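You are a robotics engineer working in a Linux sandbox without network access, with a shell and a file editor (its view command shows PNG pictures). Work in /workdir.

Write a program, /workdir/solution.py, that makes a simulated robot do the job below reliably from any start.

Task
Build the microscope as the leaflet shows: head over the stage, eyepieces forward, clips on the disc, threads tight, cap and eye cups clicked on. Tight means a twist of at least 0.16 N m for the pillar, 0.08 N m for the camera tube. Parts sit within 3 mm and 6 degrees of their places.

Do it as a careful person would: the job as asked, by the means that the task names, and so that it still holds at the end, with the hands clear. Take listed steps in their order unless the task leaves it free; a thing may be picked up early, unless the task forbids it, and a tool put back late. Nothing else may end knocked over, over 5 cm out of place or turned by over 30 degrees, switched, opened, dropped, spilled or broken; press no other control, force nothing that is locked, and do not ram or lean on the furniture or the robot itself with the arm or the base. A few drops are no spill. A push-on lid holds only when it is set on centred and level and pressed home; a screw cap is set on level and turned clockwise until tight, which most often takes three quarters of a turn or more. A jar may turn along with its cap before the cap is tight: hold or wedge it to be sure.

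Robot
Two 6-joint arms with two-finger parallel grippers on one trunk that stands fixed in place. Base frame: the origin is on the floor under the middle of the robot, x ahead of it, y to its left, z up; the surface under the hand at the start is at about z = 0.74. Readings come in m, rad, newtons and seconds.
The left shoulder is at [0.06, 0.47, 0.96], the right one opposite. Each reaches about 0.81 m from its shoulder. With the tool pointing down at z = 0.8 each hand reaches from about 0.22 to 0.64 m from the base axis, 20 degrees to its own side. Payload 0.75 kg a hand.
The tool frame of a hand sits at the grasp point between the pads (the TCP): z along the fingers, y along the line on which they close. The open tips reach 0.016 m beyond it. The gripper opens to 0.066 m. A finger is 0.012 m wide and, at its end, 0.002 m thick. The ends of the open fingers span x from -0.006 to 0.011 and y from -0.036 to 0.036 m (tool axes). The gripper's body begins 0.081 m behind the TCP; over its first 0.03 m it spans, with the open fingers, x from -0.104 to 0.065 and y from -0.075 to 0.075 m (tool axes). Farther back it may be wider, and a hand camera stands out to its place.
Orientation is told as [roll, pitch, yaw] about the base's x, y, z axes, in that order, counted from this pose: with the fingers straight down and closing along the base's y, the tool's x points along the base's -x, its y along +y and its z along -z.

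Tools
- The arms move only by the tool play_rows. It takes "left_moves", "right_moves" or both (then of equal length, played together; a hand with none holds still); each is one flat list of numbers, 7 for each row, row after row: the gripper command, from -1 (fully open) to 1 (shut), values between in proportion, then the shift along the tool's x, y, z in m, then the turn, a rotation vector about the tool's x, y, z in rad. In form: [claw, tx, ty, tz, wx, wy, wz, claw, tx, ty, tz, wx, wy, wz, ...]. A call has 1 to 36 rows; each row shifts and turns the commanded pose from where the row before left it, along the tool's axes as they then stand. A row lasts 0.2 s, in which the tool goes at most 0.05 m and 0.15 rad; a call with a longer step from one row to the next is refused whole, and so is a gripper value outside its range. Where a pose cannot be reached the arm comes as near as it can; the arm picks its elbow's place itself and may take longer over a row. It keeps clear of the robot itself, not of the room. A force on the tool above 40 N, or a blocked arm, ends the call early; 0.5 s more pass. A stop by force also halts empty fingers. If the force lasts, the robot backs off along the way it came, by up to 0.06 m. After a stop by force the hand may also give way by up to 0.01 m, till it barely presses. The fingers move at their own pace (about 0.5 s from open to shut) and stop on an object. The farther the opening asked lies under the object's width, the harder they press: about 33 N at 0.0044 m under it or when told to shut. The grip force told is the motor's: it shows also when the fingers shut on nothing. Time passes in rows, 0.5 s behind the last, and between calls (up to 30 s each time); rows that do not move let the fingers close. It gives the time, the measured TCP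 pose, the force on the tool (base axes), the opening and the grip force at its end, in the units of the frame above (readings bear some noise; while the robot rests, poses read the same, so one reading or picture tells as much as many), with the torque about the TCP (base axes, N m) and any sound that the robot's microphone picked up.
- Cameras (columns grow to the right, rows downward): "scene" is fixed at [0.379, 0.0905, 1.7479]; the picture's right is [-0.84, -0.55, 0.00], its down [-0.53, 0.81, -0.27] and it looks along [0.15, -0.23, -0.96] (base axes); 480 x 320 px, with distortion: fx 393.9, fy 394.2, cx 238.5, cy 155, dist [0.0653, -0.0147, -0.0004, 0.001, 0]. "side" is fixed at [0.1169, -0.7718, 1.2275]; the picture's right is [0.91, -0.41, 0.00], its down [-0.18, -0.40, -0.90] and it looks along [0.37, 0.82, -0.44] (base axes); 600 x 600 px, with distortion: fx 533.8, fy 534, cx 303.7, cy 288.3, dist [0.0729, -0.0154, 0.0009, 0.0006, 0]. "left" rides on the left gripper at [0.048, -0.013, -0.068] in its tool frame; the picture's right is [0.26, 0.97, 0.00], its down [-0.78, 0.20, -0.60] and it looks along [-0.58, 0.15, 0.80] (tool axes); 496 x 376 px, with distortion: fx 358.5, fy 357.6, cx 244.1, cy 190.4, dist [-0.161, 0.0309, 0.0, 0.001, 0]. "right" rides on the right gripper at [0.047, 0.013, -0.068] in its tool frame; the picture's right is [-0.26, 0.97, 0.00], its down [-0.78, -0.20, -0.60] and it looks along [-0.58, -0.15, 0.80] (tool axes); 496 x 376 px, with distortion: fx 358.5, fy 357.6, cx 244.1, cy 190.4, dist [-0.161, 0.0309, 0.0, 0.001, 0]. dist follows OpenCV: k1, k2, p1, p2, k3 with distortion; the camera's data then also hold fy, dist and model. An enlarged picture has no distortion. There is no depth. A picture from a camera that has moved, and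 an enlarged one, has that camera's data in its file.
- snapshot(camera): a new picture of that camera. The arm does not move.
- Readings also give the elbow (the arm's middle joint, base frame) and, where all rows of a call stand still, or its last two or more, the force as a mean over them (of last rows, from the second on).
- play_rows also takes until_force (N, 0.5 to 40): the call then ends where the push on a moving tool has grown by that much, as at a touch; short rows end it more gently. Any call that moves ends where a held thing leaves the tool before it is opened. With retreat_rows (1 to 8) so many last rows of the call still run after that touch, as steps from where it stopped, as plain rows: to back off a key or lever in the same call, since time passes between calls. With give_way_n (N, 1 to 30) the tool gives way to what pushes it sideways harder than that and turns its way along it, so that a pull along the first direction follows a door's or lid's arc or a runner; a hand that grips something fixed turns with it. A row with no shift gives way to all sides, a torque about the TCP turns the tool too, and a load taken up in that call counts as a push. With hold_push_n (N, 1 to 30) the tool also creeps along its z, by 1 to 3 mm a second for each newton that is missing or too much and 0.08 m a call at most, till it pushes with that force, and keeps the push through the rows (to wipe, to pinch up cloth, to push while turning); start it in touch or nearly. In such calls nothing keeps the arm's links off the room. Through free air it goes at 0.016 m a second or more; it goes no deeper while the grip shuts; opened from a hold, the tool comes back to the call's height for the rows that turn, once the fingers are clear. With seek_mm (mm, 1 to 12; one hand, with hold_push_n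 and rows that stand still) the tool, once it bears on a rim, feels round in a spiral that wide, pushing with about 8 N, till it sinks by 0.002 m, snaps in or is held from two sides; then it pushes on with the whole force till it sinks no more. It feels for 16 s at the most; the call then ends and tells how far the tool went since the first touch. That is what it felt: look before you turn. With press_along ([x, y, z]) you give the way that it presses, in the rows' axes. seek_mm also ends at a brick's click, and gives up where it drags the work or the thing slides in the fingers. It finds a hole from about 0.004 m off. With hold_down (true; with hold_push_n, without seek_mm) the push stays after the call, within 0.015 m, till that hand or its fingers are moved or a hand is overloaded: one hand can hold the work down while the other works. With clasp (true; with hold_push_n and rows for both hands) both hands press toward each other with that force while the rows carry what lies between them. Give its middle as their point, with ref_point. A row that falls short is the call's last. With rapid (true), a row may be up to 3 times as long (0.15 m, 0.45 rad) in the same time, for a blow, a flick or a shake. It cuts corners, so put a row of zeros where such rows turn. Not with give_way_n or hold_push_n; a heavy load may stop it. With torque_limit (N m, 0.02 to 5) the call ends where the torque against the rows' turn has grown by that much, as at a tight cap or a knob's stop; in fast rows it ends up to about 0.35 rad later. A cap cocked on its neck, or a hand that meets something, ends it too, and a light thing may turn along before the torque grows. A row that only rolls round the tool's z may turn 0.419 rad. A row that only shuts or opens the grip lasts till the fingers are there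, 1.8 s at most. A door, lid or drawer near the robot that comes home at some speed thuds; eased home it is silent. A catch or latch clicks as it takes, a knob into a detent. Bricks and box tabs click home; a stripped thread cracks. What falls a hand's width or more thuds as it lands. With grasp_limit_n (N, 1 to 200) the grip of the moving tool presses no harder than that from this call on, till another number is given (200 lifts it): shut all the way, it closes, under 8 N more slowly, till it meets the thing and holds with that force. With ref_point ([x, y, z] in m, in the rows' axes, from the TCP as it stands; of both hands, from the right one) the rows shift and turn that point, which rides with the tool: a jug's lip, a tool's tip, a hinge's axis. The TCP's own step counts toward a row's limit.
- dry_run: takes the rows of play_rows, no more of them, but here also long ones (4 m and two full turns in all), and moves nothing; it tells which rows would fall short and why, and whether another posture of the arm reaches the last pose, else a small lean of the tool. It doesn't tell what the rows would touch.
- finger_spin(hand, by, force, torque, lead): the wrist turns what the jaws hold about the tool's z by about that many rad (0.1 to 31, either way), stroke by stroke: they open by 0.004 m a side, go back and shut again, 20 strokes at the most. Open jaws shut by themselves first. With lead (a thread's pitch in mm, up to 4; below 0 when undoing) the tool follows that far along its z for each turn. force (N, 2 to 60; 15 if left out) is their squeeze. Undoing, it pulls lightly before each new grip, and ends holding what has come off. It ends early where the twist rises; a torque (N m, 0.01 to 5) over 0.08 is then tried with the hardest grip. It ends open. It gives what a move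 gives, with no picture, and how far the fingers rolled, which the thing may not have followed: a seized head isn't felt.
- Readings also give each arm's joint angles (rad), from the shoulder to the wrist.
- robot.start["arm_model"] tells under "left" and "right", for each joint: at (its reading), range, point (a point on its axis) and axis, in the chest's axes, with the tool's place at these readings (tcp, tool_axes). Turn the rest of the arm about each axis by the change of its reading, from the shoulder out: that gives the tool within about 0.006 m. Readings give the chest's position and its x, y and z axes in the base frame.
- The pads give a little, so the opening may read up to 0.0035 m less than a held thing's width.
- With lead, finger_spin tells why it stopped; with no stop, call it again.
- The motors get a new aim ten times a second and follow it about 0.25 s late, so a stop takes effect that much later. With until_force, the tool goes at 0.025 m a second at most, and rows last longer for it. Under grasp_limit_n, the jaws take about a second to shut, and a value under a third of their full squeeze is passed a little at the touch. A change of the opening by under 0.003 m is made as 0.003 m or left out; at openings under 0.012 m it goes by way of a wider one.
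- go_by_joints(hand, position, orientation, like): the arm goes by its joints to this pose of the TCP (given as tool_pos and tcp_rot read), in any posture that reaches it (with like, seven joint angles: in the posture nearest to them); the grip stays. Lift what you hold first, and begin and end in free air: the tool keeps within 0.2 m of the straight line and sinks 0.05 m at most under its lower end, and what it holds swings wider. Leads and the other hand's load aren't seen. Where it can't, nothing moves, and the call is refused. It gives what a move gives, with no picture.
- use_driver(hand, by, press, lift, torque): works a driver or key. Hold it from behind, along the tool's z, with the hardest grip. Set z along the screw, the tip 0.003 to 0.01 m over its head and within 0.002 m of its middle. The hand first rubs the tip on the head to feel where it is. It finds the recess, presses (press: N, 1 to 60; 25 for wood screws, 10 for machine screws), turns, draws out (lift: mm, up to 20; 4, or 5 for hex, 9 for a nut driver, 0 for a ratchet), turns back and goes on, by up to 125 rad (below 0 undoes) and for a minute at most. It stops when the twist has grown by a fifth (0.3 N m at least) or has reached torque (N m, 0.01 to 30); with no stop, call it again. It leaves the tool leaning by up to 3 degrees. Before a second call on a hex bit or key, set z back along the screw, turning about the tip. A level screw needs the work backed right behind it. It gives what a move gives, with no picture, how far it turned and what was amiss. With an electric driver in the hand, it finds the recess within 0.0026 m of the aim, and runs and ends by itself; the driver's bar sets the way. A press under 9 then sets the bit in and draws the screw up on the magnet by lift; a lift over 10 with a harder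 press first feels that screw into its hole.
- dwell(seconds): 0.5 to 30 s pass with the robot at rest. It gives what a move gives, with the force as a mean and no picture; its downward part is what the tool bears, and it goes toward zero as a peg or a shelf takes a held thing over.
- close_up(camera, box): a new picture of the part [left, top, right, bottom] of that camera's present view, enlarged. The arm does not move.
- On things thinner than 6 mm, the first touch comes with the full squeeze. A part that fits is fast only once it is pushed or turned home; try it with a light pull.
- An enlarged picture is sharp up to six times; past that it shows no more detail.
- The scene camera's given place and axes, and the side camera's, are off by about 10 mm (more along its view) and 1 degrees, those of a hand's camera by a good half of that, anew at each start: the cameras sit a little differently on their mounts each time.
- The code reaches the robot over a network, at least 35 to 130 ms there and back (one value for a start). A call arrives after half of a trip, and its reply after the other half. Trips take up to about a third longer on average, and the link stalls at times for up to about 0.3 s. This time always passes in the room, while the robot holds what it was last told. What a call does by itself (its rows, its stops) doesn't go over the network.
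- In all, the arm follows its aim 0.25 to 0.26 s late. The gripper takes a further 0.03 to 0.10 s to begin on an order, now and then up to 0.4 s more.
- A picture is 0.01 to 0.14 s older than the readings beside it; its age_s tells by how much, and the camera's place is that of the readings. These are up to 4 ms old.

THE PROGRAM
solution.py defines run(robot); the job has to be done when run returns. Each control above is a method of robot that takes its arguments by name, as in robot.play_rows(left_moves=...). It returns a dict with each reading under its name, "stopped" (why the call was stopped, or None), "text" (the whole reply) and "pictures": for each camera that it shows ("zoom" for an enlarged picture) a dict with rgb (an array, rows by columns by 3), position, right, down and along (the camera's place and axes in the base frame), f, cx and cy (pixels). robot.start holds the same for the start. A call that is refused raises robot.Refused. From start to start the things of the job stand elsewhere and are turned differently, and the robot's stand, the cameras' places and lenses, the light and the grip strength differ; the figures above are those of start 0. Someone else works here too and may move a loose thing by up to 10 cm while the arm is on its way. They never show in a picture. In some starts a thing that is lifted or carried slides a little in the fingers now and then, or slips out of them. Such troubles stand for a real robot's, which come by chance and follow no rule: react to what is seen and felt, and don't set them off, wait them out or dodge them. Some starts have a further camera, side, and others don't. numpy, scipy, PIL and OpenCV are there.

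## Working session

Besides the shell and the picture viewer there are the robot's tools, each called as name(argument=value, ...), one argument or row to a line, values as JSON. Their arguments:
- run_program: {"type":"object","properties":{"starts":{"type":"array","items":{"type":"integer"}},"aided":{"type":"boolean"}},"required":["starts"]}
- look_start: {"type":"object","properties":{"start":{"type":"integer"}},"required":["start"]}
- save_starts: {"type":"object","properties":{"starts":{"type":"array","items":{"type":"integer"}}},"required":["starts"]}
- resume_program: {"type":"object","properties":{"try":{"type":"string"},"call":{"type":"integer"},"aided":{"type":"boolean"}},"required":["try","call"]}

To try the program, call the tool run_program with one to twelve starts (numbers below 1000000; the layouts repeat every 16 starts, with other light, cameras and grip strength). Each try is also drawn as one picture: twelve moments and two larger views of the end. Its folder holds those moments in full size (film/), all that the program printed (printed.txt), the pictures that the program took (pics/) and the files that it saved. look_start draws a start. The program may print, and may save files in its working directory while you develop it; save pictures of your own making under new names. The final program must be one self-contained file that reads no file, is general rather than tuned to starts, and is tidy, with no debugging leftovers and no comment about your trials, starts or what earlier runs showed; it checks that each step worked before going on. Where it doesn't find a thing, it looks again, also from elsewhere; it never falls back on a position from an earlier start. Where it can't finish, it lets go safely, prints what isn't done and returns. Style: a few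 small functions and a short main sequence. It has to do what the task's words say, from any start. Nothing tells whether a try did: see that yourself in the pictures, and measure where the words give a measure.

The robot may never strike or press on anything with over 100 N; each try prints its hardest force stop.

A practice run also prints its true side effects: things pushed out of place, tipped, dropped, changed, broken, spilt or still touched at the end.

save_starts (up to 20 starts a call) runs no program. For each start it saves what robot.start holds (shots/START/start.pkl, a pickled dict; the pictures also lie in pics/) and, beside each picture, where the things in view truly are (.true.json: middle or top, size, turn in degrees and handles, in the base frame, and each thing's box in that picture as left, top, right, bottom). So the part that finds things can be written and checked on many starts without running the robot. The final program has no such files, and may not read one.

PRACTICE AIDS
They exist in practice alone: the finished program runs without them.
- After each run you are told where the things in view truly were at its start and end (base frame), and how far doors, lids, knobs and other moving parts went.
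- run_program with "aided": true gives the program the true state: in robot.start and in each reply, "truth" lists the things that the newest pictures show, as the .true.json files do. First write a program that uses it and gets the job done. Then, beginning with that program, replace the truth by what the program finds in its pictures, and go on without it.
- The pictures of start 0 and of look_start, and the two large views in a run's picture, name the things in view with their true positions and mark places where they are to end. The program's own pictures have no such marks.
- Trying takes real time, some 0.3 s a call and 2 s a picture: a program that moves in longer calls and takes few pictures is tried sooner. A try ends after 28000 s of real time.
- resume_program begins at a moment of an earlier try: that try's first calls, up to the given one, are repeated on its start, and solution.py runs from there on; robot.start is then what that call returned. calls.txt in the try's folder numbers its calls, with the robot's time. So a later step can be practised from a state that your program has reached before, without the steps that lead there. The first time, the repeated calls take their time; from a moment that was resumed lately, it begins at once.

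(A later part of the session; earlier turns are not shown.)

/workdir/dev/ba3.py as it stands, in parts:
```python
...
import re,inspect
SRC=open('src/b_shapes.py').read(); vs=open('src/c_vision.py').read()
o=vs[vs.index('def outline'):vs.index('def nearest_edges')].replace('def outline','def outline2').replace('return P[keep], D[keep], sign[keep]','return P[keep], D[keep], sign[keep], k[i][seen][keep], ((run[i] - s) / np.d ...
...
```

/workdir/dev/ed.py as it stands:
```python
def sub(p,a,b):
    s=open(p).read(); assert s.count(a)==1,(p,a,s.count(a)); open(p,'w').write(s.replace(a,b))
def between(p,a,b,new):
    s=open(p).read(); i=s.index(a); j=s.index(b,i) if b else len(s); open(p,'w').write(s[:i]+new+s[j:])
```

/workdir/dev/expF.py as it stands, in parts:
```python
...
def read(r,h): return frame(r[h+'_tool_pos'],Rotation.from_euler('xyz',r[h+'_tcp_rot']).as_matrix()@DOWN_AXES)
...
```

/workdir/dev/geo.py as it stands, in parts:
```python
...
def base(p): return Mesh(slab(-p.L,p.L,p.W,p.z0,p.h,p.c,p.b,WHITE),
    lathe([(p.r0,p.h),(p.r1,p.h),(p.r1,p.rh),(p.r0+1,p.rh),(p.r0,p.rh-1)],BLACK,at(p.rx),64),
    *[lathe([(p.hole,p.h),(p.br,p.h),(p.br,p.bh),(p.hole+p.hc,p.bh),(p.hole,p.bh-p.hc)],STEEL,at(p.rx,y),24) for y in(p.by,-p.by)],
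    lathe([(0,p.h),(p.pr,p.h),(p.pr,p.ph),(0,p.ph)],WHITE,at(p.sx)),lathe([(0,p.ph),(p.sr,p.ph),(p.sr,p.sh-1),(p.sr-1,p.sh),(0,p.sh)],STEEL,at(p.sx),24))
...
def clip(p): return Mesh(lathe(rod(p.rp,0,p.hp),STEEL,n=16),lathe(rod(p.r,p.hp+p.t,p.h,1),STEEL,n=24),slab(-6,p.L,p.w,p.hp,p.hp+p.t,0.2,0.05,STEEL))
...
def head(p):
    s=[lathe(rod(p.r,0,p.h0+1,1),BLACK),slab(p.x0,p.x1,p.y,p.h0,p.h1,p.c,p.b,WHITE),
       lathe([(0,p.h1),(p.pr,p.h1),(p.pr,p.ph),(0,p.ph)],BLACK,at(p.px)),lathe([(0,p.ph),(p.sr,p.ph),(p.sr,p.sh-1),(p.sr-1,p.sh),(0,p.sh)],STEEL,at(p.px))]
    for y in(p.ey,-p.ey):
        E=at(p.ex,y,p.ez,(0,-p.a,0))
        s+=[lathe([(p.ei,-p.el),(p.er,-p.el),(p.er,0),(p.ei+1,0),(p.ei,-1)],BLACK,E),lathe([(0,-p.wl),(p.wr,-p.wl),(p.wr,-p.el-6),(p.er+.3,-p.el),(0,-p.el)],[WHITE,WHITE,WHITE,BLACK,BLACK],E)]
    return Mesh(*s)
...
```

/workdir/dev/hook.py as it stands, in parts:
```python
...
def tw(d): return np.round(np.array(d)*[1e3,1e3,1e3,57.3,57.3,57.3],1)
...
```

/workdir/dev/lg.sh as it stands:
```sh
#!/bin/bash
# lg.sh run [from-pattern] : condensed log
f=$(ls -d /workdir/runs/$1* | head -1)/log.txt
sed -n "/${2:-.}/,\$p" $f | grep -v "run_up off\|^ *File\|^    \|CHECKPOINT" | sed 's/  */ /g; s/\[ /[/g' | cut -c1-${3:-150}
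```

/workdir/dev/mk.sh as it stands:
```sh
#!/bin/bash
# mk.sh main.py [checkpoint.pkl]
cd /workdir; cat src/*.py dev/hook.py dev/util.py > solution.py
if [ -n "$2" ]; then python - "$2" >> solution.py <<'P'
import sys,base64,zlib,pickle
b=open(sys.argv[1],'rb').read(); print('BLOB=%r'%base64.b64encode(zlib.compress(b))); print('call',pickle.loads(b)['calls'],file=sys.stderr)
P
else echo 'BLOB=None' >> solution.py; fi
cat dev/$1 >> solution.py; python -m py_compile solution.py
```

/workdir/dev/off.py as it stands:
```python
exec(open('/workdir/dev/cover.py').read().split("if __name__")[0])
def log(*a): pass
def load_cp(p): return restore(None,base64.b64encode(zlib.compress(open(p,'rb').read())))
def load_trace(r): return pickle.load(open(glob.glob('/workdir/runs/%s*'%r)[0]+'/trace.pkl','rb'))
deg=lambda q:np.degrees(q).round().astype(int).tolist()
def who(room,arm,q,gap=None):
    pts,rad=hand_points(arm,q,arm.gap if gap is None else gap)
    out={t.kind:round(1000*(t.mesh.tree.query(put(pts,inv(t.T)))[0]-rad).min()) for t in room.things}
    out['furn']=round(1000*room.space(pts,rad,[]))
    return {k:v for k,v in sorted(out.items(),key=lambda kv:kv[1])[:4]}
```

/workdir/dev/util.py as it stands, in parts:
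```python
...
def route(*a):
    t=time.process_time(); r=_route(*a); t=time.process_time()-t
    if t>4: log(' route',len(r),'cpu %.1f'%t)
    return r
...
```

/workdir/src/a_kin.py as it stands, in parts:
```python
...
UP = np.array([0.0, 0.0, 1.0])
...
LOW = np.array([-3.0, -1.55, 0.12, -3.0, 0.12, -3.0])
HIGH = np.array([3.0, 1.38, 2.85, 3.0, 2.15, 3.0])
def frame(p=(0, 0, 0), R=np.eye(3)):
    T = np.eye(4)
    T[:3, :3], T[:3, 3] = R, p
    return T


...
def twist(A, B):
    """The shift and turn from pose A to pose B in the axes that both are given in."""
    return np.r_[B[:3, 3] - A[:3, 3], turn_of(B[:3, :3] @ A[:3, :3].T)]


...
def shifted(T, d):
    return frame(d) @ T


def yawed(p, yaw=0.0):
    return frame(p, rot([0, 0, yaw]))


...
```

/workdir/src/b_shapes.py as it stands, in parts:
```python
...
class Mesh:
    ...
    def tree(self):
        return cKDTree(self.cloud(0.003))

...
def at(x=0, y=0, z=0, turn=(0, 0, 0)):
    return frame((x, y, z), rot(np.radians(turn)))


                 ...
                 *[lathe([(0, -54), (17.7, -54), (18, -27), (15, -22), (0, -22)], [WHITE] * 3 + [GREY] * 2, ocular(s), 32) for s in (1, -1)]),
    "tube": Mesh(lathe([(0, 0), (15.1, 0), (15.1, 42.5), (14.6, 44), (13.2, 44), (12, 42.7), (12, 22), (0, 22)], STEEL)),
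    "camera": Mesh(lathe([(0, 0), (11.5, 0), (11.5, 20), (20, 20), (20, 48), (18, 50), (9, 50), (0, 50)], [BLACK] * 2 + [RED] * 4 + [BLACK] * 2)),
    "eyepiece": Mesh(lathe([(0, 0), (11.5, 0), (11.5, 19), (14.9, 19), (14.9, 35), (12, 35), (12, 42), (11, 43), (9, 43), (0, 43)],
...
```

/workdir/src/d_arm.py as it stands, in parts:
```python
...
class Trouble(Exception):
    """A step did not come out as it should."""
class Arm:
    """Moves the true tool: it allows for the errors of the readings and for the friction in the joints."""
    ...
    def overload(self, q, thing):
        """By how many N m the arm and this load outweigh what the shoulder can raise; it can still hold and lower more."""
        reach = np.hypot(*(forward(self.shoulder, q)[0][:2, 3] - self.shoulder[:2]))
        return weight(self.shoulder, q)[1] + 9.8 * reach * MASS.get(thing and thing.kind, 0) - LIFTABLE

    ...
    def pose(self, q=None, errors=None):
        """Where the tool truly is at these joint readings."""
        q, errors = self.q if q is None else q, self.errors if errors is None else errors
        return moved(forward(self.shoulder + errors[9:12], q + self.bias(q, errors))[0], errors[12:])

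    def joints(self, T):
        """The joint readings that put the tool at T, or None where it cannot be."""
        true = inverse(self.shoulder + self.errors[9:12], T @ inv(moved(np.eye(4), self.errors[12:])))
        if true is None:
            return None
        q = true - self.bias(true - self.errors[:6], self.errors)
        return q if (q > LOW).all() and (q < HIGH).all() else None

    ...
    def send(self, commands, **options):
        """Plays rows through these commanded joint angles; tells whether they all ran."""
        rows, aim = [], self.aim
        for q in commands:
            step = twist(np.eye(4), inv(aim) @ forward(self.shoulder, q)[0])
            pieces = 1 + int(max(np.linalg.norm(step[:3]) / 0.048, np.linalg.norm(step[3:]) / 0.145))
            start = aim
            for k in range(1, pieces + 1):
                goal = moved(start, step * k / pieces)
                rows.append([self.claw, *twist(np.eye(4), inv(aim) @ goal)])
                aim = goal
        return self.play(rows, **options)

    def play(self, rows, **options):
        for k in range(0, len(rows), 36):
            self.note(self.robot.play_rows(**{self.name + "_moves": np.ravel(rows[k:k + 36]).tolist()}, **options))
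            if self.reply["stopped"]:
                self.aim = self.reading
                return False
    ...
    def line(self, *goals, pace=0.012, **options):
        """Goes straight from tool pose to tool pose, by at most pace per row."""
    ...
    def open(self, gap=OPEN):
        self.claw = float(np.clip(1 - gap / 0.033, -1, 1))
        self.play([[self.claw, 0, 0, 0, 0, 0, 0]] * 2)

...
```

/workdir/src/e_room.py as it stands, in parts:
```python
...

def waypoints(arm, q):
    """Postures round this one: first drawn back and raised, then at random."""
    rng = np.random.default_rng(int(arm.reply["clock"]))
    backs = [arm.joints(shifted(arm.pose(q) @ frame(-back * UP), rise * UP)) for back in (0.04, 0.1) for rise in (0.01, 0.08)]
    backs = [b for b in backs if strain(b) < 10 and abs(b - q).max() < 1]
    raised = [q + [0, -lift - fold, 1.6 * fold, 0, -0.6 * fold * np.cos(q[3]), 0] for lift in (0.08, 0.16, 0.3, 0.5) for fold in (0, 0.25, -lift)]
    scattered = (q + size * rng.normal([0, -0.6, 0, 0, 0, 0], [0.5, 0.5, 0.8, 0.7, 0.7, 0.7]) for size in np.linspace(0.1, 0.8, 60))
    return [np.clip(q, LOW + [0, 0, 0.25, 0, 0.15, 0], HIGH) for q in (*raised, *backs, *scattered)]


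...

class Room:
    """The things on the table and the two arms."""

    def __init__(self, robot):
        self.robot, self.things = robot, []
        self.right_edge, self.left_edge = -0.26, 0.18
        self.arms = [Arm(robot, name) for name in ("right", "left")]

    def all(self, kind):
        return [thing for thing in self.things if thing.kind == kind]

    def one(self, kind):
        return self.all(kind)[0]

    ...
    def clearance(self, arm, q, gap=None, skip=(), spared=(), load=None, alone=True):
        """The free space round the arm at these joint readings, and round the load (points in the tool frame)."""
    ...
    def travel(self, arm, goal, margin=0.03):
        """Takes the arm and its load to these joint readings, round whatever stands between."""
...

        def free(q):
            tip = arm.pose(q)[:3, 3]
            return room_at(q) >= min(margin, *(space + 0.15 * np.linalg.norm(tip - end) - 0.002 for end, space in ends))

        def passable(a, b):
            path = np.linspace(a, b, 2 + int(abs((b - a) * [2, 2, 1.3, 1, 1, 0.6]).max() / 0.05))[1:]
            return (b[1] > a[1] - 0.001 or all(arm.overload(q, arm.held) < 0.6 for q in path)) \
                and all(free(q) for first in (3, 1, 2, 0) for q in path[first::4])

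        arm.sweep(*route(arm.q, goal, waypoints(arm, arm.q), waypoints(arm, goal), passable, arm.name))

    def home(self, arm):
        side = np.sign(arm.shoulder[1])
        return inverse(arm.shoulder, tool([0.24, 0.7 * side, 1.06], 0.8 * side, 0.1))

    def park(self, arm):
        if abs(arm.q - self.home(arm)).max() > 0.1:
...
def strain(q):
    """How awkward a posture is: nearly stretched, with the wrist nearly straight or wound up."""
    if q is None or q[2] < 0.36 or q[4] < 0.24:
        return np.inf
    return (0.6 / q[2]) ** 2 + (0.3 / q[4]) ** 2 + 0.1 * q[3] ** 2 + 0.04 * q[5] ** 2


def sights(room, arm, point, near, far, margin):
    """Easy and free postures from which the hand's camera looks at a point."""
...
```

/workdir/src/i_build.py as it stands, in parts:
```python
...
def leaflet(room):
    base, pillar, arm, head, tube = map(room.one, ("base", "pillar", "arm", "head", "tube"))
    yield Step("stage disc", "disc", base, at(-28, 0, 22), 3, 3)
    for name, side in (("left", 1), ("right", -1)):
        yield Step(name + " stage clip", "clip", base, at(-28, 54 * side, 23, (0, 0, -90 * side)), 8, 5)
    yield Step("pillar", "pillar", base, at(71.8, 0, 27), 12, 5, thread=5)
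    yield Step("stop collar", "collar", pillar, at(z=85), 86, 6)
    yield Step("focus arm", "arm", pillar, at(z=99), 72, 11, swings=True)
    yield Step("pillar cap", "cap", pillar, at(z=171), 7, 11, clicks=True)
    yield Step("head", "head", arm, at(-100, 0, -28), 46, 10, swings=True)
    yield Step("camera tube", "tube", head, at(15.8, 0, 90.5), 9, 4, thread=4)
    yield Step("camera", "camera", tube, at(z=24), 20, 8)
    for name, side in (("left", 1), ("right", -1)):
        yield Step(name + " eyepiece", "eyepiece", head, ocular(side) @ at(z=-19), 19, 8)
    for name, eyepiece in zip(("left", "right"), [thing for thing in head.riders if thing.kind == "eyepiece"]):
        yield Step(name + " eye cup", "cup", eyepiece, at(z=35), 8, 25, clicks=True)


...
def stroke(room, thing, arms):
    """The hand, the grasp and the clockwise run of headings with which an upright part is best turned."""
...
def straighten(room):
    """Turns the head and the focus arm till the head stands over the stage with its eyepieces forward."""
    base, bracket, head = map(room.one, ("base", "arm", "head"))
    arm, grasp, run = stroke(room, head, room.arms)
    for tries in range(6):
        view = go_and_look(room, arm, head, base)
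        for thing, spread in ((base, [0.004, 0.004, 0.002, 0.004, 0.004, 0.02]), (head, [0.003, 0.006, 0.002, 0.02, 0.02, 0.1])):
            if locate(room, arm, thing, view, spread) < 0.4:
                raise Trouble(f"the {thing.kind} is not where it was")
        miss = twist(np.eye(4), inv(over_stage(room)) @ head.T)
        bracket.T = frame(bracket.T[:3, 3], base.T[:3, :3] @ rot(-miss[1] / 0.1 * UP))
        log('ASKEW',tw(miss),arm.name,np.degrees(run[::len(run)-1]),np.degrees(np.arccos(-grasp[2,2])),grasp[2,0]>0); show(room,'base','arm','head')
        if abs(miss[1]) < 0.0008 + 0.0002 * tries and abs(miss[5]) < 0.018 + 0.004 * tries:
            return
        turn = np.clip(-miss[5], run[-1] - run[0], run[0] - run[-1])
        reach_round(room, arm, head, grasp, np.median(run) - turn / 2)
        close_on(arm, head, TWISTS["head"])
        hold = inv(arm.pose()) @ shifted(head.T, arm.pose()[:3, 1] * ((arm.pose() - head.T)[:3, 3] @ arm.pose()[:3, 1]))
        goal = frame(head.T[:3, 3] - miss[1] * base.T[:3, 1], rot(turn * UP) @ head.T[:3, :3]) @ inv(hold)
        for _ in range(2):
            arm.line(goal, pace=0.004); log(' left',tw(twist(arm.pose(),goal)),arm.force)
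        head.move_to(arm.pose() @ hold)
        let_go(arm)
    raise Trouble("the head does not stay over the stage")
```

```bash
cd /workdir; cat > /tmp/e.py <<'E'
exec(open('dev/ed.py').read())
between('src/e_room.py','def waypoints(','class Room:','''def step_aside(arm, q, rng):
    """A posture near this one: drawn back and raised, or changed at random."""
    back, rise = rng.uniform(0, 0.12, 2) * rng.integers(2, size=2) + 0.01
    drawn = arm.joints(shifted(arm.pose(q) @ frame(-back * UP), rise * UP))
    if rng.random() < 0.4 and strain(drawn) < 10 and abs(drawn - q).max() < 1:
        return drawn
    q = q + rng.uniform(0.05, 0.5) * rng.normal([0, -0.6, 0, 0, 0, 0], [0.5, 0.5, 0.8, 0.7, 0.7, 0.7])
    return np.clip(q, LOW + [0, 0, 0.25, 0, 0.15, 0], HIGH)


def route(arm, goal, passable):
    """The shortest chain of passable legs that is found as two trees of postures grow from the ends, or None."""
    rng, outward, inward, tried = np.random.default_rng(int(arm.reply["clock"])), [[arm.q]], [[goal]], set()
    length = lambda chain: np.linalg.norm(np.diff(chain, axis=0) * [2, 2, 1.3, 0.6, 0.6, 0.3], axis=1).sum()
    for growth in (0, 12, 12, 16, 24, 32, 48, 64):
        for _ in range(growth):
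            ahead, behind = (tree[int(len(tree) * rng.random() ** 2)] for tree in (outward, inward))
            a, b = step_aside(arm, ahead[-1], rng), step_aside(arm, behind[0], rng)
            outward += [ahead + [a]] * passable(ahead[-1], a)
            inward += [[b] + behind] * passable(b, behind[0])
        pairs = set(itertools.product(range(len(outward)), range(len(inward)))) - tried
        for i, j in sorted(pairs, key=lambda pair: length(outward[pair[0]] + inward[pair[1]]))[:100]:
            tried.add((i, j))
            if passable(outward[i][-1], inward[j][0]):
                return outward[i][1:] + inward[j]


''')
between('src/e_room.py','        def free(q):','    def home(','''        def free(q):
            tip = arm.pose(q)[:3, 3]
            return room_at(q) >= min(margin, *(space + 5 * margin * np.linalg.norm(tip - end) - 0.002 for end, space in ends))

        def passable(a, b):
            path = np.linspace(a, b, 2 + int(abs((b - a) * [2, 2, 1.3, 1, 1, 0.6]).max() / 0.05))[1:]
            return bool(b[1] > a[1] - 0.001 or all(arm.overload(q, arm.held) < 0.6 for q in path)) \\
                and all(free(q) for first in (3, 1, 2, 0) for q in path[first::4])

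        while (stops := route(arm, goal, passable)) is None:
            margin *= 0.65
            if margin < 0.008:
                raise Trouble(f"no free way for the {arm.name} arm")
        arm.sweep(*stops)

''')
sub('dev/util.py',"log(' route',len(r),'cpu %.1f'%t)","log(' route',r and len(r),'cpu %.1f'%t)")
E
python /tmp/e.py
cat > dev/t.py <<'E'
exec(open('dev/off.py').read())
room=load_cp('runs/042_start13/cp_head.pkl'); head=room.one('head'); tr=load_trace('042')
def sweep(s,*st):
    c=min(room.clearance(s,q) for a,b in zip([s.q,*st],st) for q in np.linspace(a,b,30))
    print(len(st),'%.1fs'%(time.time()-t),'clear %.0f'%(c*1000),[deg(q) for q in st]); s.q=st[-1]; s.reading=s.pose(); s.reply['clock']+=7
Arm.sweep=sweep
for arm in room.arms:
    arm.gap=.066
    _,g,run=stroke(room,head,[arm])
    for q in [*itertools.islice(sights(room,arm,head.T[:3,3],.2,.3,.03),3)]:
        for goal in (q,arm.joints(yawed(head.T[:3,3],np.median(run))@g@frame(-.06*UP)),room.home(arm)): t=time.time(); room.travel(arm,goal)
E
python dev/t.py | cut -c1-200
```

```text
2 0.6s clear 22 [[48, 35, 51, -12, 81, 49], [23, 36, 70, 26, 73, -75]]
3 2.0s clear 25 [[31, 24, 76, 15, 75, -78], [79, 34, 101, -87, 67, 131], [68, 49, 94, -99, 60, 141]]
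5 4.2s clear 27 [[67, 38, 100, -84, 45, 142], [69, 35, 100, -82, 46, 140], [68, 31, 106, -73, 46, 148], [-50, -10, 100, 2, 92, -7], [-52, -5, 96, 1, 83, -7]]
1 0.1s clear 49 [[38, 33, 72, -2, 55, -93]]
4 2.2s clear 26 [[76, 26, 94, -68, 58, 121], [72, 30, 93, -71, 54, 124], [71, 35, 94, -75, 51, 130], [68, 49, 94, -99, 60, 141]]
3 9.6s clear 24 [[73, 39, 98, -92, 63, 134], [63, 9, 73, -85, 81, 152], [-52, -5, 96, 1, 83, -7]]
2 0.5s clear 40 [[44, 44, 39, 19, 85, 73], [45, 45, 44, 19, 79, 72]]
4 7.5s clear 23 [[50, 47, 37, 35, 75, 81], [78, 44, 83, -83, 64, 149], [76, 50, 82, -87, 62, 154], [68, 49, 94, -99, 60, 141]]
3 3.9s clear 25 [[71, 40, 95, -80, 58, 126], [73, 27, 89, -71, 63, 107], [-52, -5, 96, 1, 83, -7]]
1 0.2s clear 36 [[-73, 59, 29, 26, 89, -33]]
5 1.9s clear 13 [[-79, 43, 55, 38, 84, -40], [-74, 40, 95, 120, 52, -127], [-73, 48, 93, 125, 54, -134], [-72, 53, 86, 123, 54, -142], [-70, 59, 80, 125, 53, -143]]
2 1.0s clear 13 [[-66, 51, 92, 133, 51, -136], [52, -5, 96, -1, 83, 7]]
2 0.6s clear 34 [[-60, 56, 28, 0, 77, -62], [-60, 56, 31, 0, 73, -62]]
4 0.7s clear 13 [[-60, 56, 28, 0, 77, -62], [-67, 39, 49, 4, 78, -58], [-76, 39, 92, 115, 53, -132], [-70, 59, 80, 125, 53, -143]]
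3 1.2s clear 13 [[-74, 48, 89, 120, 54, -140], [-84, 18, 64, 127, 73, -122], [52, -5, 96, -1, 83, 7]]
1 0.2s clear 60 [[-71, 56, 27, 45, 98, 53]]
4 1.2s clear 13 [[-84, 37, 103, 113, 62, -140], [-73, 49, 87, 121, 53, -139], [-70, 56, 82, 124, 53, -142], [-70, 59, 80, 125, 53, -143]]
2 0.8s clear 13 [[-78, 36, 96, 113, 55, -132], [52, -5, 96, -1, 83, 7]]
```

```bash
cd /workdir; bash dev/mk.sh m9.py runs/037_start13/cp_cap_pressed.pkl
```

```text
call 742
```

```bash
cd /workdir; ls runs | tail -3; grep -c "def step_aside" solution.py; tail -c 300 solution.py
```

```text
040_start13
041_start13
042_start13
1
bot):
    room=begin(robot)
    for step in leaflet(room):
        if sum(t.kind==step.kind for t in step.target.riders)<1+step.name.startswith('right') or step.kind=='cup' and not step.target.riders: place(room,step)
    straighten(room); checkpoint(room,'end')
    for a in room.arms: room.park(a)
```

resume_program(
  try="037_start13",
  call=742,
  aided=true,
)

```text
start 13: the program ran to its end; ended at 1675 s after 512 calls; force stops 0; side effects: scope camera is still touched; picture: runs/043_start13/film.png
truly, at the start (base frame, m): microscope base middle [0.514, -0.059, 0.759], turned -91.0 degrees; stage disc middle [0.239, 0.054, 0.744], turned -94.0 degrees; stage clip middle [0.333, 0.083, 0.759], turned 175.0 degrees; stage clip middle [0.329, 0.037, 0.759], turned 175.0 degrees; stop collar middle [0.261, -0.069, 0.747], turned -98.0 degrees; focus arm middle [0.522, -0.216, 0.766], turned -75.0 degrees; microscope head middle [0.501, 0.11, 0.8], turned -92.0 degrees; eyepiece middle [0.339, -0.022, 0.765], turned -95.0 degrees; eyepiece middle [0.334, -0.082, 0.765], turned -95.0 degrees; microscope camera middle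 [0.664, -0.142, 0.767], turned -91.0 degrees; pillar middle [0.631, 0.097, 0.837], turned -104.0 degrees; pillar cap middle [0.248, -0.126, 0.748], turned -68.0 degrees; eye cup middle [0.255, -0.213, 0.748], turned -103.0 degrees; eye cup middle [0.378, -0.261, 0.748], turned -85.0 degrees; camera tube middle [0.351, -0.167, 0.762], turned -75.0 degrees; eyepiece rest middle [0.341, -0.002, 0.748], turned -95.0 degrees
truly, at the end (base frame, m): microscope base middle [0.501, -0.067, 0.759], turned -96.0 degrees; stage disc middle [0.473, -0.064, 0.766], turned -172.0 degrees; stage clip middle [0.477, -0.024, 0.774], turned -96.0 degrees; stage clip middle [0.469, -0.104, 0.774], turned 86.0 degrees; stop collar middle [0.573, -0.074, 0.859], turned 127.0 degrees; focus arm middle [0.518, -0.065, 0.891], turned -99.0 degrees; microscope head middle [0.464, -0.056, 0.895], turned -99.0 degrees; eyepiece middle [0.34, -0.021, 0.765], turned -95.0 degrees; eyepiece middle [0.334, -0.08, 0.765], turned -95.0 degrees; microscope camera middle [0.483, -0.062, 1.005], turned -142.0 degrees; pillar middle [0.573, -0.074, 0.856], turned -110.0 degrees; pillar cap middle [0.573, -0.074, 0.946], turned 143.0 degrees; eye cup middle [0.255, -0.213, 0.748], turned -103.0 degrees; eye cup middle [0.378, -0.261, 0.748], turned -85.0 degrees; camera tube middle [0.489, -0.06, 0.949], turned 156.0 degrees; eyepiece rest middle [0.342, 0.0, 0.748], turned -95.0 degrees
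CRASH Trouble('the camera does not go in')
```

```bash
cd /workdir; bash dev/lg.sh 043 "CHECKPOINT head" 140 | grep -v "locate head v.*q0.[5-9].*\[-\?0\.[0-9]* -\?0\.[0-9]* " | head -130
```

```text
[840 1094s] locate base v10 q0.88 [0.5 -1.7 -0.5 -0. -0.1 -0.1] at [501.3 -66.8 738.9]
[840 1094s] ASKEW [1.4 2.9 -0.7 0.1 -1.3 -0.4] right [36.68 -27.32] 75.0 False
[842 1094s] TRUE base [501. -67. 740.] yaw -6.0 tilt 0 z [0.74, 0.779]
[842 1094s] TRUE arm [572.6 -73.8 863. ] yaw -7.0 tilt 1 z [0.863, 0.918]
[842 1094s] TRUE head [474.3 -61.2 835. ] yaw -6.0 tilt 1 z [0.835, 0.956]
[843 1096s] route None cpu 6.5
[845 1108s] locate head v11 q0.82 [-1. 0.4 -2.1 0.1 0.4 0.3] at [473.8 -60.8 834.1]
[857 1119s] feed 9 miss [-0.9 0.1 0.3] [0.2 -0.3 1.4] F [-1.7 -3.5 1.4]
[859 1122s] left [0.6 -2.8 -0.3 -0.1 0.1 0.2] [2.6 5.6 -3.5]
[860 1123s] left [0.8 -2.4 -0. -0.1 0.1 0.2] [1.7 5.2 -2.8]
[865 1140s] locate base v13 q0.86 [0.4 1. 0.2 -0. -0. 0.1] at [501.8 -65.8 739.1]
[865 1140s] ASKEW [0.2 2.8 -0.8 0.2 -1.4 -0.5] right [36.68 -27.32] 75.0 False
[867 1140s] TRUE base [501. -67. 740.] yaw -6.0 tilt 0 z [0.74, 0.779]
[867 1140s] TRUE arm [572.6 -73.8 863. ] yaw -7.0 tilt 1 z [0.863, 0.918]
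[867 1140s] TRUE head [473.3 -61.2 835. ] yaw -6.0 tilt 1 z [0.835, 0.956]
[882 1160s] feed 9 miss [0.1 -0.3 -0.1] [-0. -0.3 1.3] F [-1.7 -4.2 1.3]
[884 1162s] left [-0.1 -2.4 -0.4 -0.1 -0.3 0.1] [2. 5.8 -3.9]
[885 1163s] left [0.1 -1.8 -0. 0.1 -0.2 -0. ] [1.1 4.9 -4.4]
[889 1173s] locate base v16 q0.82 [0.5 -0.5 0.4 -0. -0. -0.1] at [502.2 -66.3 739.4]
[889 1173s] locate head v16 q0.76 [0.4 1.3 2.6 0.1 -0.7 -1.2] at [474. -60.8 836.4]
[889 1173s] ASKEW [-0.2 2.7 -1. 0.1 -1.4 -0.3] right [36.68 -27.32] 75.0 False
[891 1173s] TRUE base [501. -67. 740.] yaw -6.0 tilt 0 z [0.74, 0.779]
[891 1173s] TRUE arm [572.6 -73.8 863. ] yaw -7.0 tilt 1 z [0.863, 0.918]
[891 1173s] TRUE head [473.3 -61.2 835. ] yaw -6.0 tilt 1 z [0.835, 0.956]
[906 1193s] feed 9 miss [-0.9 0.4 -0. ] [0.2 -0.4 1.4] F [-1.8 -1.8 0.6]
[908 1196s] left [0. -2.3 -0.6 0.1 -0.3 -0.1] [3.6 6.3 -4.7]
[909 1196s] left [0. -1. -0.2 0.3 -0.3 -0.2] [4.7 6.7 -5.7]
[913 1208s] locate base v19 q0.80 [-0.8 0.6 0.2 -0. -0.1 0.2] at [501.5 -65.8 739.7]
[913 1208s] locate head v19 q0.78 [2.4 -0.2 3. 0.3 -0.7 -1.2] at [473.9 -62.1 836.6]
[913 1208s] ASKEW [0.7 1. -1. 0.2 -1.3 -0.1] right [36.68 -27.32] 75.0 False
[915 1208s] TRUE base [501. -67. 740.] yaw -6.0 tilt 0 z [0.74, 0.779]
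[915 1208s] TRUE arm [572.6 -73.8 863. ] yaw -7.0 tilt 1 z [0.863, 0.918]
[915 1208s] TRUE head [473.3 -62.2 835. ] yaw -6.0 tilt 1 z [0.835, 0.956]
[915 1208s] ==== STEP camera tube
[915 1208s] plan tube direct R30^ h0 [31 45 92 38 54 52] [51 40 60 -22 55 -130] cost 1.0 cpu 1.7
[919 1222s] locate tube v20 q0.78 [1.1 0.9 -1.5 -0. -0. -0. ] at [352.1 -166.1 738.5]
[921 1224s] locate tube v21 q0.80 [-0.2 0. 0.4 -0. -0. 0. ] at [352. -166.1 738.9]
[930 1232s] feed 8 miss [-0.3 -0.3 -0.8] [-0.3 0.3 0.2] F [0.8 0.6 1.6]
[933 1236s] hold tube v22 q0.80 [0.5 -0.2 0.8 0.2 -0.3 0. ] gap 29.2
[936 1248s] hold tube v23 q0.86 [0. -0.1 -0. -0.1 -0. -0. ] gap 29.2
[940 1253s] feed 2 miss [3. -0.5 -7.9] [-0. -0. 0.2] F [0. 0.5 2.9]
[941 1253s] hold tube v24 q0.87 [0. -0. 0. -0. -0. -0.] gap 29.2
[947 1258s] feed 6 miss [0.2 -0.2 -0.4] [-0. 0. 0.1] F [1. 1.7 1.6]
[951 1262s] drive 4 of 6.4 4 N got 7.2 [0.8 -0.6 -7.2 -0.2 0. -0. ] F [-1.3 -0.4 2. ] 
[954 1265s] locate head v25 q0.72 [-0.3 1. 0.7 -0.1 0. -0.1] at [474.7 -61.3 837.4]
[954 1265s] locate tube v25 q0.92 [0. -0. -0.5 0.1 0.3 0. ] at [488.3 -62.2 929.8]
[954 1265s] OFFSET [0. 0. 1.6 0.1 0.3 0. ]
[956 1265s] TRUE head [473.3 -61.2 835. ] yaw -6.0 tilt 1 z [0.835, 0.956]
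[956 1265s] TRUE tube [488. -63. 930.] yaw 249.0 tilt 1 z [0.93, 0.975]
[958 1279s] holder left [-4.05 -44.05] 80.0 False
[973 1305s] feed 8 miss [0.4 -0.9 0. ] [-0.2 -0.7 -1.9] F [-2. 4. 1.8]
[974 1307s] screw right [91.54 27.54] 40.00000000000001 False
[988 1327s] feed 8 miss [0.6 0.8 0. ] [0.4 -0. 0.3] F [-3.4 -3.2 -1.1]
[991 1334s] stroke 1 0.03 [-0.3 -0.2 2.5] [-4.3 -2.8 0.1] 29.0
[997 1344s] stroke 2 0.03 [0.3 -1.2 2.8] [-4.4 -3.7 0.2] 29.2
[1003 1354s] stroke 3 0.04 [0.5 -0.9 1.5] [-4.9 -2.9 1.1] 29.0
[1009 1364s] stroke 4 0.06 [1.3 -1.2 3. ] [-5.7 -4. -1.1] 28.8
[1015 1375s] stroke 5 0.08 [0.4 -1.1 1.9] [-6. -4.7 0.6] 29.0
[1021 1385s] stroke 6 0.05 [0.5 -1.2 2.6] [-5.2 -3.3 -0.7] 29.2
[1027 1396s] stroke 7 0.04 [0.6 -1.1 2.1] [-5.9 -3.6 0.6] 29.2
[1033 1406s] stroke 8 0.06 [-0.3 -1.1 1.7] [-4.8 -4. 0.6] 28.8
[1039 1416s] stroke 9 0.03 [0.3 -0.9 2.6] [-4.6 -3.8 -0.2] 29.0
[1045 1426s] stroke 10 0.09 [0.5 -0.5 2.1] [-5.5 -3.5 -0.5] 29.2
[1051 1436s] stroke 11 0.04 [-0.4 -1.7 1.8] [-3.8 -2.8 -0.2] 29.2
[1057 1447s] stroke 12 0.04 [-0.8 -1.2 2.3] [-4.2 -1.5 -0.4] 28.8
[1063 1457s] stroke 13 0.03 [-0.4 -1.4 2.1] [-5.3 -3.9 0.1] 29.0
[1069 1467s] stroke 14 0.06 [-1. -1.5 1.3] [-6.5 -4.4 -0.4] 29.0
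[1075 1477s] stroke 15 0.07 [-0.4 -1.1 1.3] [-4.7 -4.3 1.1] 28.3
[1081 1487s] stroke 16 0.20 [-1.6 -1.6 0.9] [-4.1 -3.4 0.1] 28.3
[1083 1487s] TRUE head [474.3 -61.4 835. ] yaw -7.0 tilt 1 z [0.835, 0.956]
[1083 1487s] TRUE tube [489. -63. 927.] yaw 250.0 tilt 1 z [0.927, 0.972]
[1089 1498s] stroke 17 0.30 [-4. -1. 0.5] [1.2 0.1 -0.1] 27.6
[1091 1498s] TRUE head [473.3 -63.6 834. ] yaw -8.0 tilt 2 z [0.834, 0.957]
[1091 1498s] TRUE tube [487. -66. 927.] yaw 247.0 tilt 2 z [0.927, 0.973]
[1094 1501s] locate head v46 q0.78 [-1. -1.2 0.6 0.1 0. -0.7] at [473.9 -63.6 835.8]
[1101 1513s] TRUE arm [572.6 -73.8 863. ] yaw -7.0 tilt 1 z [0.863, 0.918]
[1101 1513s] TRUE head [473.3 -62.6 835. ] yaw -8.0 tilt 1 z [0.835, 0.956]
[1101 1513s] TRUE tube [488. -64. 927.] yaw 248.0 tilt 1 z [0.927, 0.972]
[1101 1513s] ==== STEP camera
[1101 1513s] plan camera direct R50^ h0 [19 69 52 66 30 93] [56 35 74 -51 45 -103] cost 0.8 cpu 0.6
[1106 1530s] locate camera v47 q0.85 [1.5 1.1 0.8 0. 0. -0. ] at [665.5 -140.9 742.8]
[1108 1532s] locate camera v48 q0.83 [0.1 0.1 0.5 0. 0. -0. ] at [665.6 -140.8 743.3]
[1117 1540s] feed 8 miss [0.8 0.9 0.8] [0.9 -0.3 0.4] F [-5.4 -2.4 2.2]
[1120 1544s] hold camera v49 q0.84 [-0.4 -0.5 -0.5 0.3 0.1 -0. ] gap 38.6
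[1123 1558s] hold camera v50 q0.88 [0. 0.1 0. 0.1 -0. 0. ] gap 38.6
[1123 1558s] locate tube v50 q0.88 [0.6 0.4 -1. 0. 0.1 -0. ] at [488.3 -64.6 925.7]
[1128 1564s] feed 3 miss [1.9 -1.6 -5.6] [0.1 -0.4 0.1] F [0.1 0.8 0.2]
[1129 1564s] hold camera v51 q0.86 [0.1 0.1 -0. 0.1 -0.1 0. ] gap 38.6
[1129 1564s] locate tube v51 q0.00 [0. 0. 0. 0. 0. -0.] at [488.3 -64.6 925.7]
[1134 1568s] feed 5 miss [0.2 0.4 0.7] [0.2 -0.5 0.1] F [-0.9 -1.3 0.5]
[1149 1580s] drive 15 of 20.4 8 N got 15.8 [0.7 0.6 -15.7 0.3 -0.7 0.4] F [-0.1 1.2 7.4] 
[1154 1586s] feed 3 miss [1. -1.2 -6.6] [0.1 -0.4 0.2] F [0.3 0.8 1.2]
[1155 1586s] hold camera v52 q0.87 [0. 0. -0. 0. -0. 0.] gap 38.6
[1155 1586s] locate tube v52 q0.00 [0. 0. 0. 0. 0. -0.] at [488.3 -64.6 925.7]
[1159 1590s] feed 4 miss [-0.4 0.7 -0. ] [0.2 -0.5 0.2] F [0.4 -0.7 0.4]
[1174 1602s] drive 15 of 21.1 8 N got 16.8 [-0.2 -0.5 -16.6 0.2 -0.8 0.5] F [1. 2.6 7.6] 
[1179 1608s] feed 3 miss [2.2 -0.8 -7. ] [0.1 -0.4 0. ] F [0.5 1.4 0.4]
[1180 1608s] hold camera v53 q0.86 [-0. 0. 0. 0. 0. 0.] gap 38.6
[1180 1608s] locate tube v53 q0.00 [0. 0. 0. 0. 0. -0.] at [488.3 -64.6 925.7]
[1185 1613s] feed 5 miss [-0.2 -0.2 -0.2] [0.1 -0.4 0.2] F [-0.1 0. 0.9]
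[1199 1624s] drive 14 of 21.3 8 N got 17.6 [0.3 -0.6 -16.7 0.3 -1. 0.6] F [-0.3 1.9 7.2] 
[1204 1630s] feed 3 miss [1.2 -0.4 -6.8] [0.1 -0.3 0. ] F [-0.5 1.2 0.7]
[1205 1630s] hold camera v54 q0.86 [-0.1 -0.1 0. -0.1 0.2 -0. ] gap 38.6
[1205 1630s] locate tube v54 q0.00 [0. 0. 0. 0. 0. -0.] at [488.3 -64.6 925.7]
[1209 1634s] feed 4 miss [0.3 0.3 -0.3] [0.3 -0.6 0.1] F [-1.2 -0.2 0.6]
[1227 1649s] drive 18 of 21.4 8 N got 17.4 [0.8 1.5 -17. 0.3 -0.9 0.8] F [-1.2 -0.4 5.9] 
[1231 1654s] feed 2 miss [2.4 -1.4 -8.3] [0.2 -0.3 0. ] F [0.5 0.7 1.6]
[1232 1654s] hold camera v55 q0.85 [-0.1 -0. 0. -0. 0.1 -0. ] gap 38.6
[1232 1654s] locate tube v55 q0.00 [0. 0. 0. 0. 0. -0.] at [488.3 -64.6 925.7]
[1239 1660s] feed 7 miss [-0.5 -0. -0.4] [0.2 -0.4 -0.1] F [-0.9 0.3 1.7]
[1252 1671s] drive 13 of 21.4 8 N got 17.1 [0.7 1.4 -16.9 0.3 -0.7 0.7] F [-3. -1.8 8. ] 
[1254 1675s] TROUBLE the camera does not go in
[1254 1675s] CRASH Traceback (most recent call last):
<run_path>.Trouble: the camera does not go in
```

View /workdir/runs/043_start13/film.png

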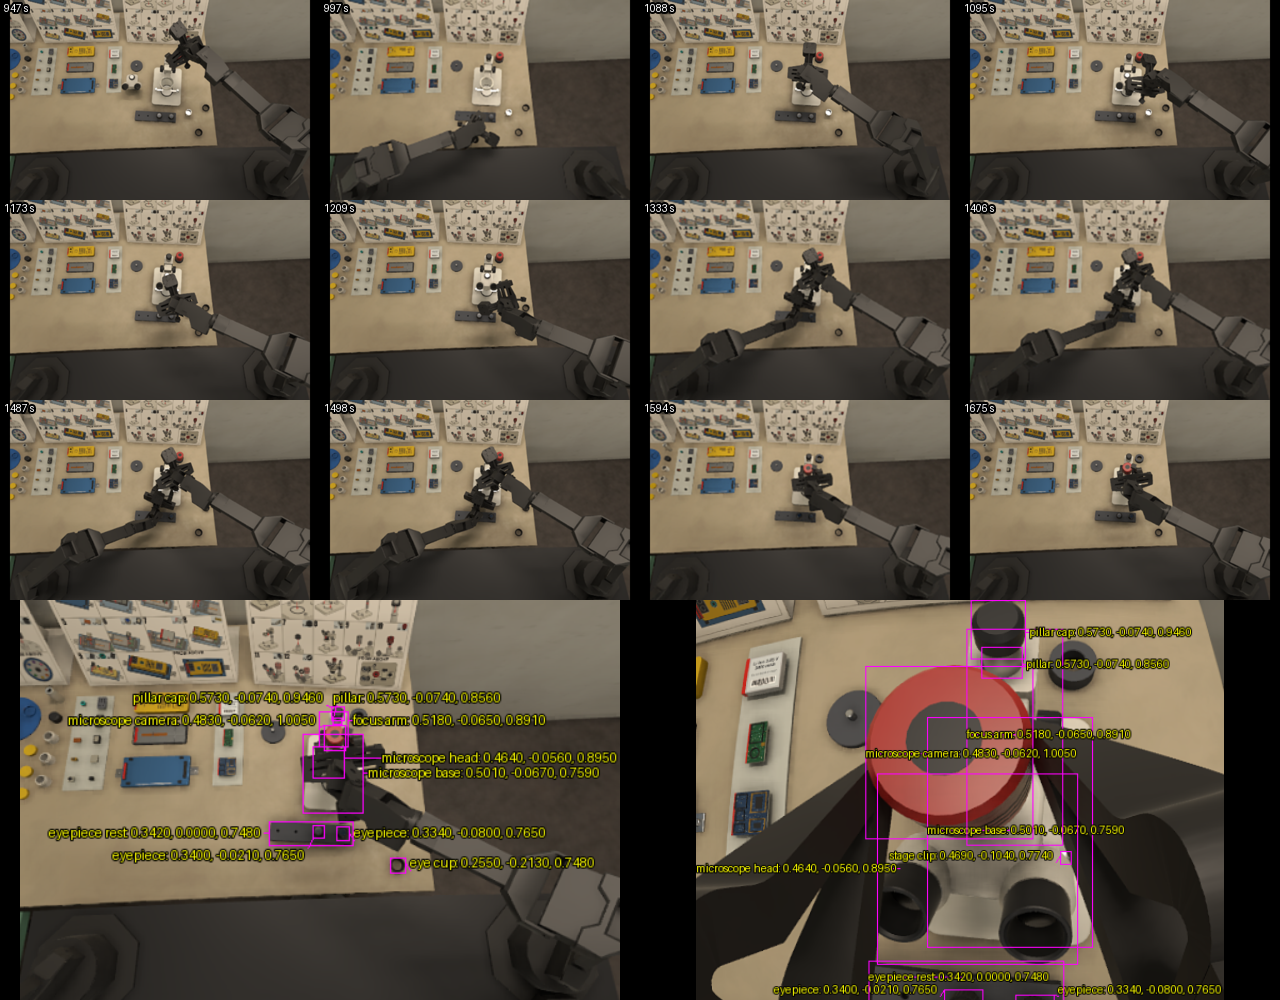

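```bash
cd /workdir; cat dev/mont.py | head -30; python dev/mont.py a 3 496 runs/043_start13/v047.jpg runs/043_start13/v048.jpg runs/043_start13/v049.jpg runs/043_start13/v050.jpg runs/043_start13/v051.jpg runs/043_start13/v046.jpg
```

```text
import sys,cv2,numpy as np,glob,os
# usage: mont.py out cols width [r] files...
out=sys.argv[1]; cols=int(sys.argv[2]); w=int(sys.argv[3]); fs=sys.argv[4:]
rot=False; gam=1.0
while fs[0] in('r','g'):
    if fs[0]=='r': rot=True
    if fs[0]=='g': gam=0.55
    fs=fs[1:]
ims=[]
for f in fs:
    im=cv2.imread(f)
    if rot: im=im[::-1,::-1].copy()
    if gam!=1: im=(255*(im/255.)**gam).astype(np.uint8)
    im=cv2.resize(im,(w,int(w*im.shape[0]/im.shape[1])),interpolation=cv2.INTER_AREA if w<im.shape[1] else cv2.INTER_CUBIC)
    cv2.putText(im,os.path.basename(f)[:-4],(3,12),0,0.42,(0,255,255),1)
    ims.append(im)
h=max(i.shape[0] for i in ims)
ims=[np.pad(i,((0,h-i.shape[0]),(0,0),(0,0))) for i in ims]
while len(ims)%cols: ims.append(np.zeros_like(ims[0]))
cv2.imwrite('/workdir/pics/'+out+'.png',np.vstack([np.hstack(ims[i:i+cols]) for i in range(0,len(ims),cols)]))
```

View /workdir/pics/a.png

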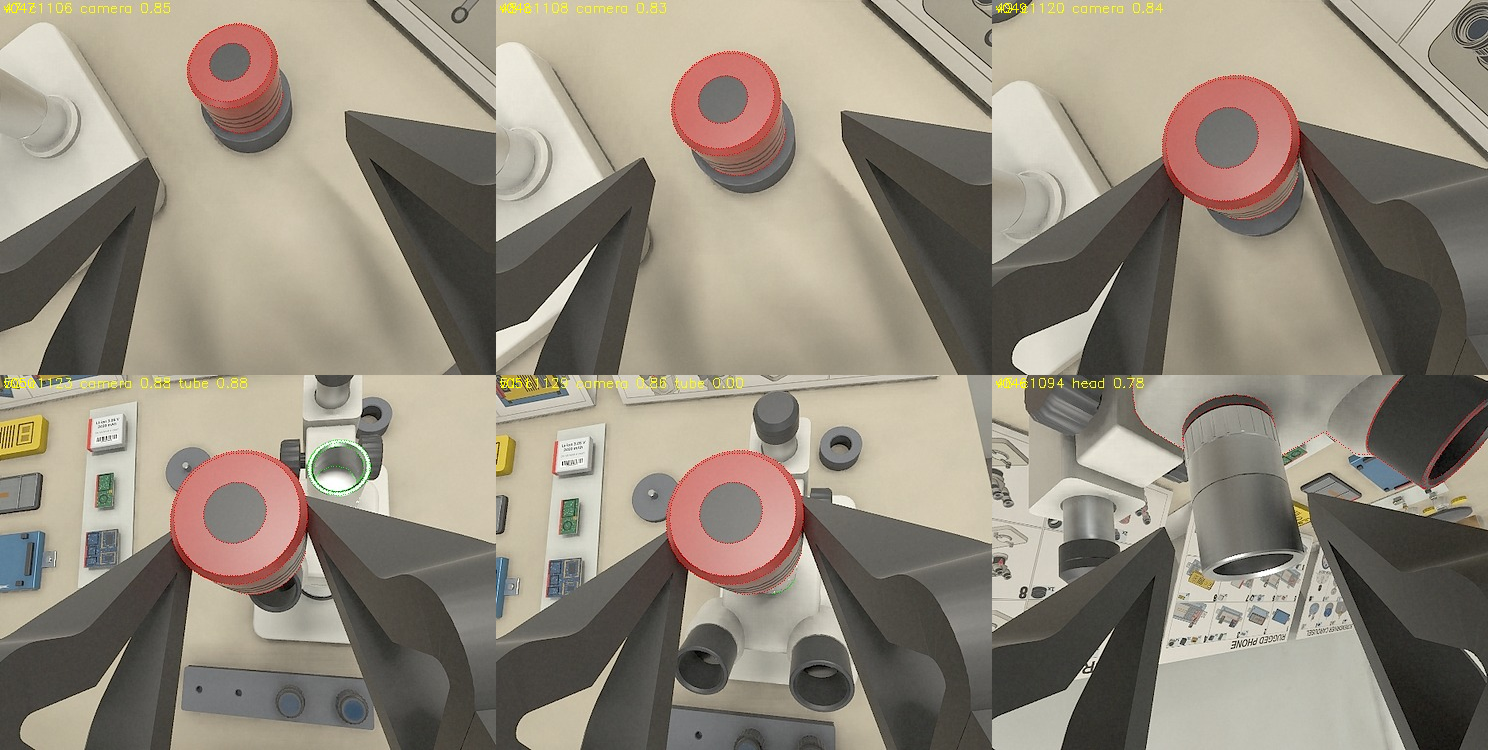

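```bash
cd /workdir; cat > /tmp/e.py <<'E'
exec(open('dev/ed.py').read())
sub('src/b_shapes.py','(0, 0), (11.5, 0), (11.5, 20), (20, 20)','(0, 0), (11.5, 0), (11.5, 18), (20, 18)')
sub('src/b_shapes.py','(15.1, 42.5), (14.6, 44), (13.2, 44), (12, 42.7)','(15.1, 43.5), (14.6, 45), (13.2, 45), (12, 43.7)')
sub('src/i_build.py','tube, at(z=24), 20, 8)','tube, at(z=27), 18, 8)')
sub('src/i_build.py','''        for _ in range(2):
            arm.line(goal, pace=0.004); log(' left',tw(twist(arm.pose(),goal)),arm.force)
''','''        aim = goal
        for _ in range(6):
            arm.line(aim, pace=0.004); log(' left',tw(twist(arm.pose(),goal)),arm.force)
            lag = (goal - arm.pose())[:3, 3] @ base.T[:3, 1]
            if abs(lag) < 0.0004:
                break
            aim = shifted(aim, 0.8 * lag * base.T[:3, 1])
''')
E
python /tmp/e.py; ls runs/043_start13/*.pkl; bash dev/mk.sh m9.py runs/043_start13/cp_tube_screwed.pkl; head -3 runs/043_start13/calls.txt; tail -2 runs/043_start13/calls.txt | cut -c1-200
```

```text
runs/043_start13/cp_camera_tube.pkl
runs/043_start13/cp_head.pkl
runs/043_start13/cp_straight.pkl
runs/043_start13/cp_tube_screwed.pkl
runs/043_start13/trace.pkl
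runs/043_start13/views.pkl
1 2.6 s go_by_joints
2 5.7 s go_by_joints
3 5.7 s snapshot
1253 1672.7 s play_rows
1254 1675.1 s play_rowscall 1101
```

resume_program(
  try="043_start13",
  call=1101,
  aided=true,
)

```text
start 13: the program ran to its end; ended at 1789 s after 216 calls; force stops 0; side effects: none; picture: runs/044_start13/film.png
truly, at the start (base frame, m): microscope base middle [0.514, -0.059, 0.759], turned -91.0 degrees; stage disc middle [0.239, 0.054, 0.744], turned -94.0 degrees; stage clip middle [0.333, 0.083, 0.759], turned 175.0 degrees; stage clip middle [0.329, 0.037, 0.759], turned 175.0 degrees; stop collar middle [0.261, -0.069, 0.747], turned -98.0 degrees; focus arm middle [0.522, -0.216, 0.766], turned -75.0 degrees; microscope head middle [0.501, 0.11, 0.8], turned -92.0 degrees; eyepiece middle [0.339, -0.022, 0.765], turned -95.0 degrees; eyepiece middle [0.334, -0.082, 0.765], turned -95.0 degrees; microscope camera middle [0.664, -0.142, 0.767], turned -91.0 degrees; pillar middle [0.631, 0.097, 0.837], turned -104.0 degrees; pillar cap middle [0.248, -0.126, 0.748], turned -68.0 degrees; eye cup middle [0.255, -0.213, 0.748], turned -103.0 degrees; eye cup middle [0.378, -0.261, 0.748], turned -85.0 degrees; camera tube middle [0.351, -0.167, 0.762], turned -75.0 degrees; eyepiece rest middle [0.341, -0.002, 0.748], turned -95.0 degrees
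truly, at the end (base frame, m): microscope base middle [0.501, -0.067, 0.759], turned -96.0 degrees; stage disc middle [0.473, -0.064, 0.766], turned -172.0 degrees; stage clip middle [0.477, -0.024, 0.774], turned -96.0 degrees; stage clip middle [0.469, -0.104, 0.774], turned 86.0 degrees; stop collar middle [0.573, -0.074, 0.859], turned 128.0 degrees; focus arm middle [0.518, -0.065, 0.891], turned -99.0 degrees; microscope head middle [0.464, -0.056, 0.895], turned -99.0 degrees; eyepiece middle [0.434, -0.02, 0.949], turned -57.0 degrees; eyepiece middle [0.425, -0.08, 0.949], turned 154.0 degrees; microscope camera middle [0.489, -0.06, 0.978], turned -142.0 degrees; pillar middle [0.573, -0.074, 0.856], turned -110.0 degrees; pillar cap middle [0.573, -0.074, 0.946], turned 143.0 degrees; eye cup middle [0.254, -0.213, 0.748], turned -103.0 degrees; eye cup middle [0.378, -0.261, 0.748], turned -85.0 degrees; camera tube middle [0.489, -0.06, 0.949], turned 156.0 degrees; cleaner bottle middle [0.03, 0.845, 0.788], turned 0.0 degrees
CRASH Trouble('gave up')
```

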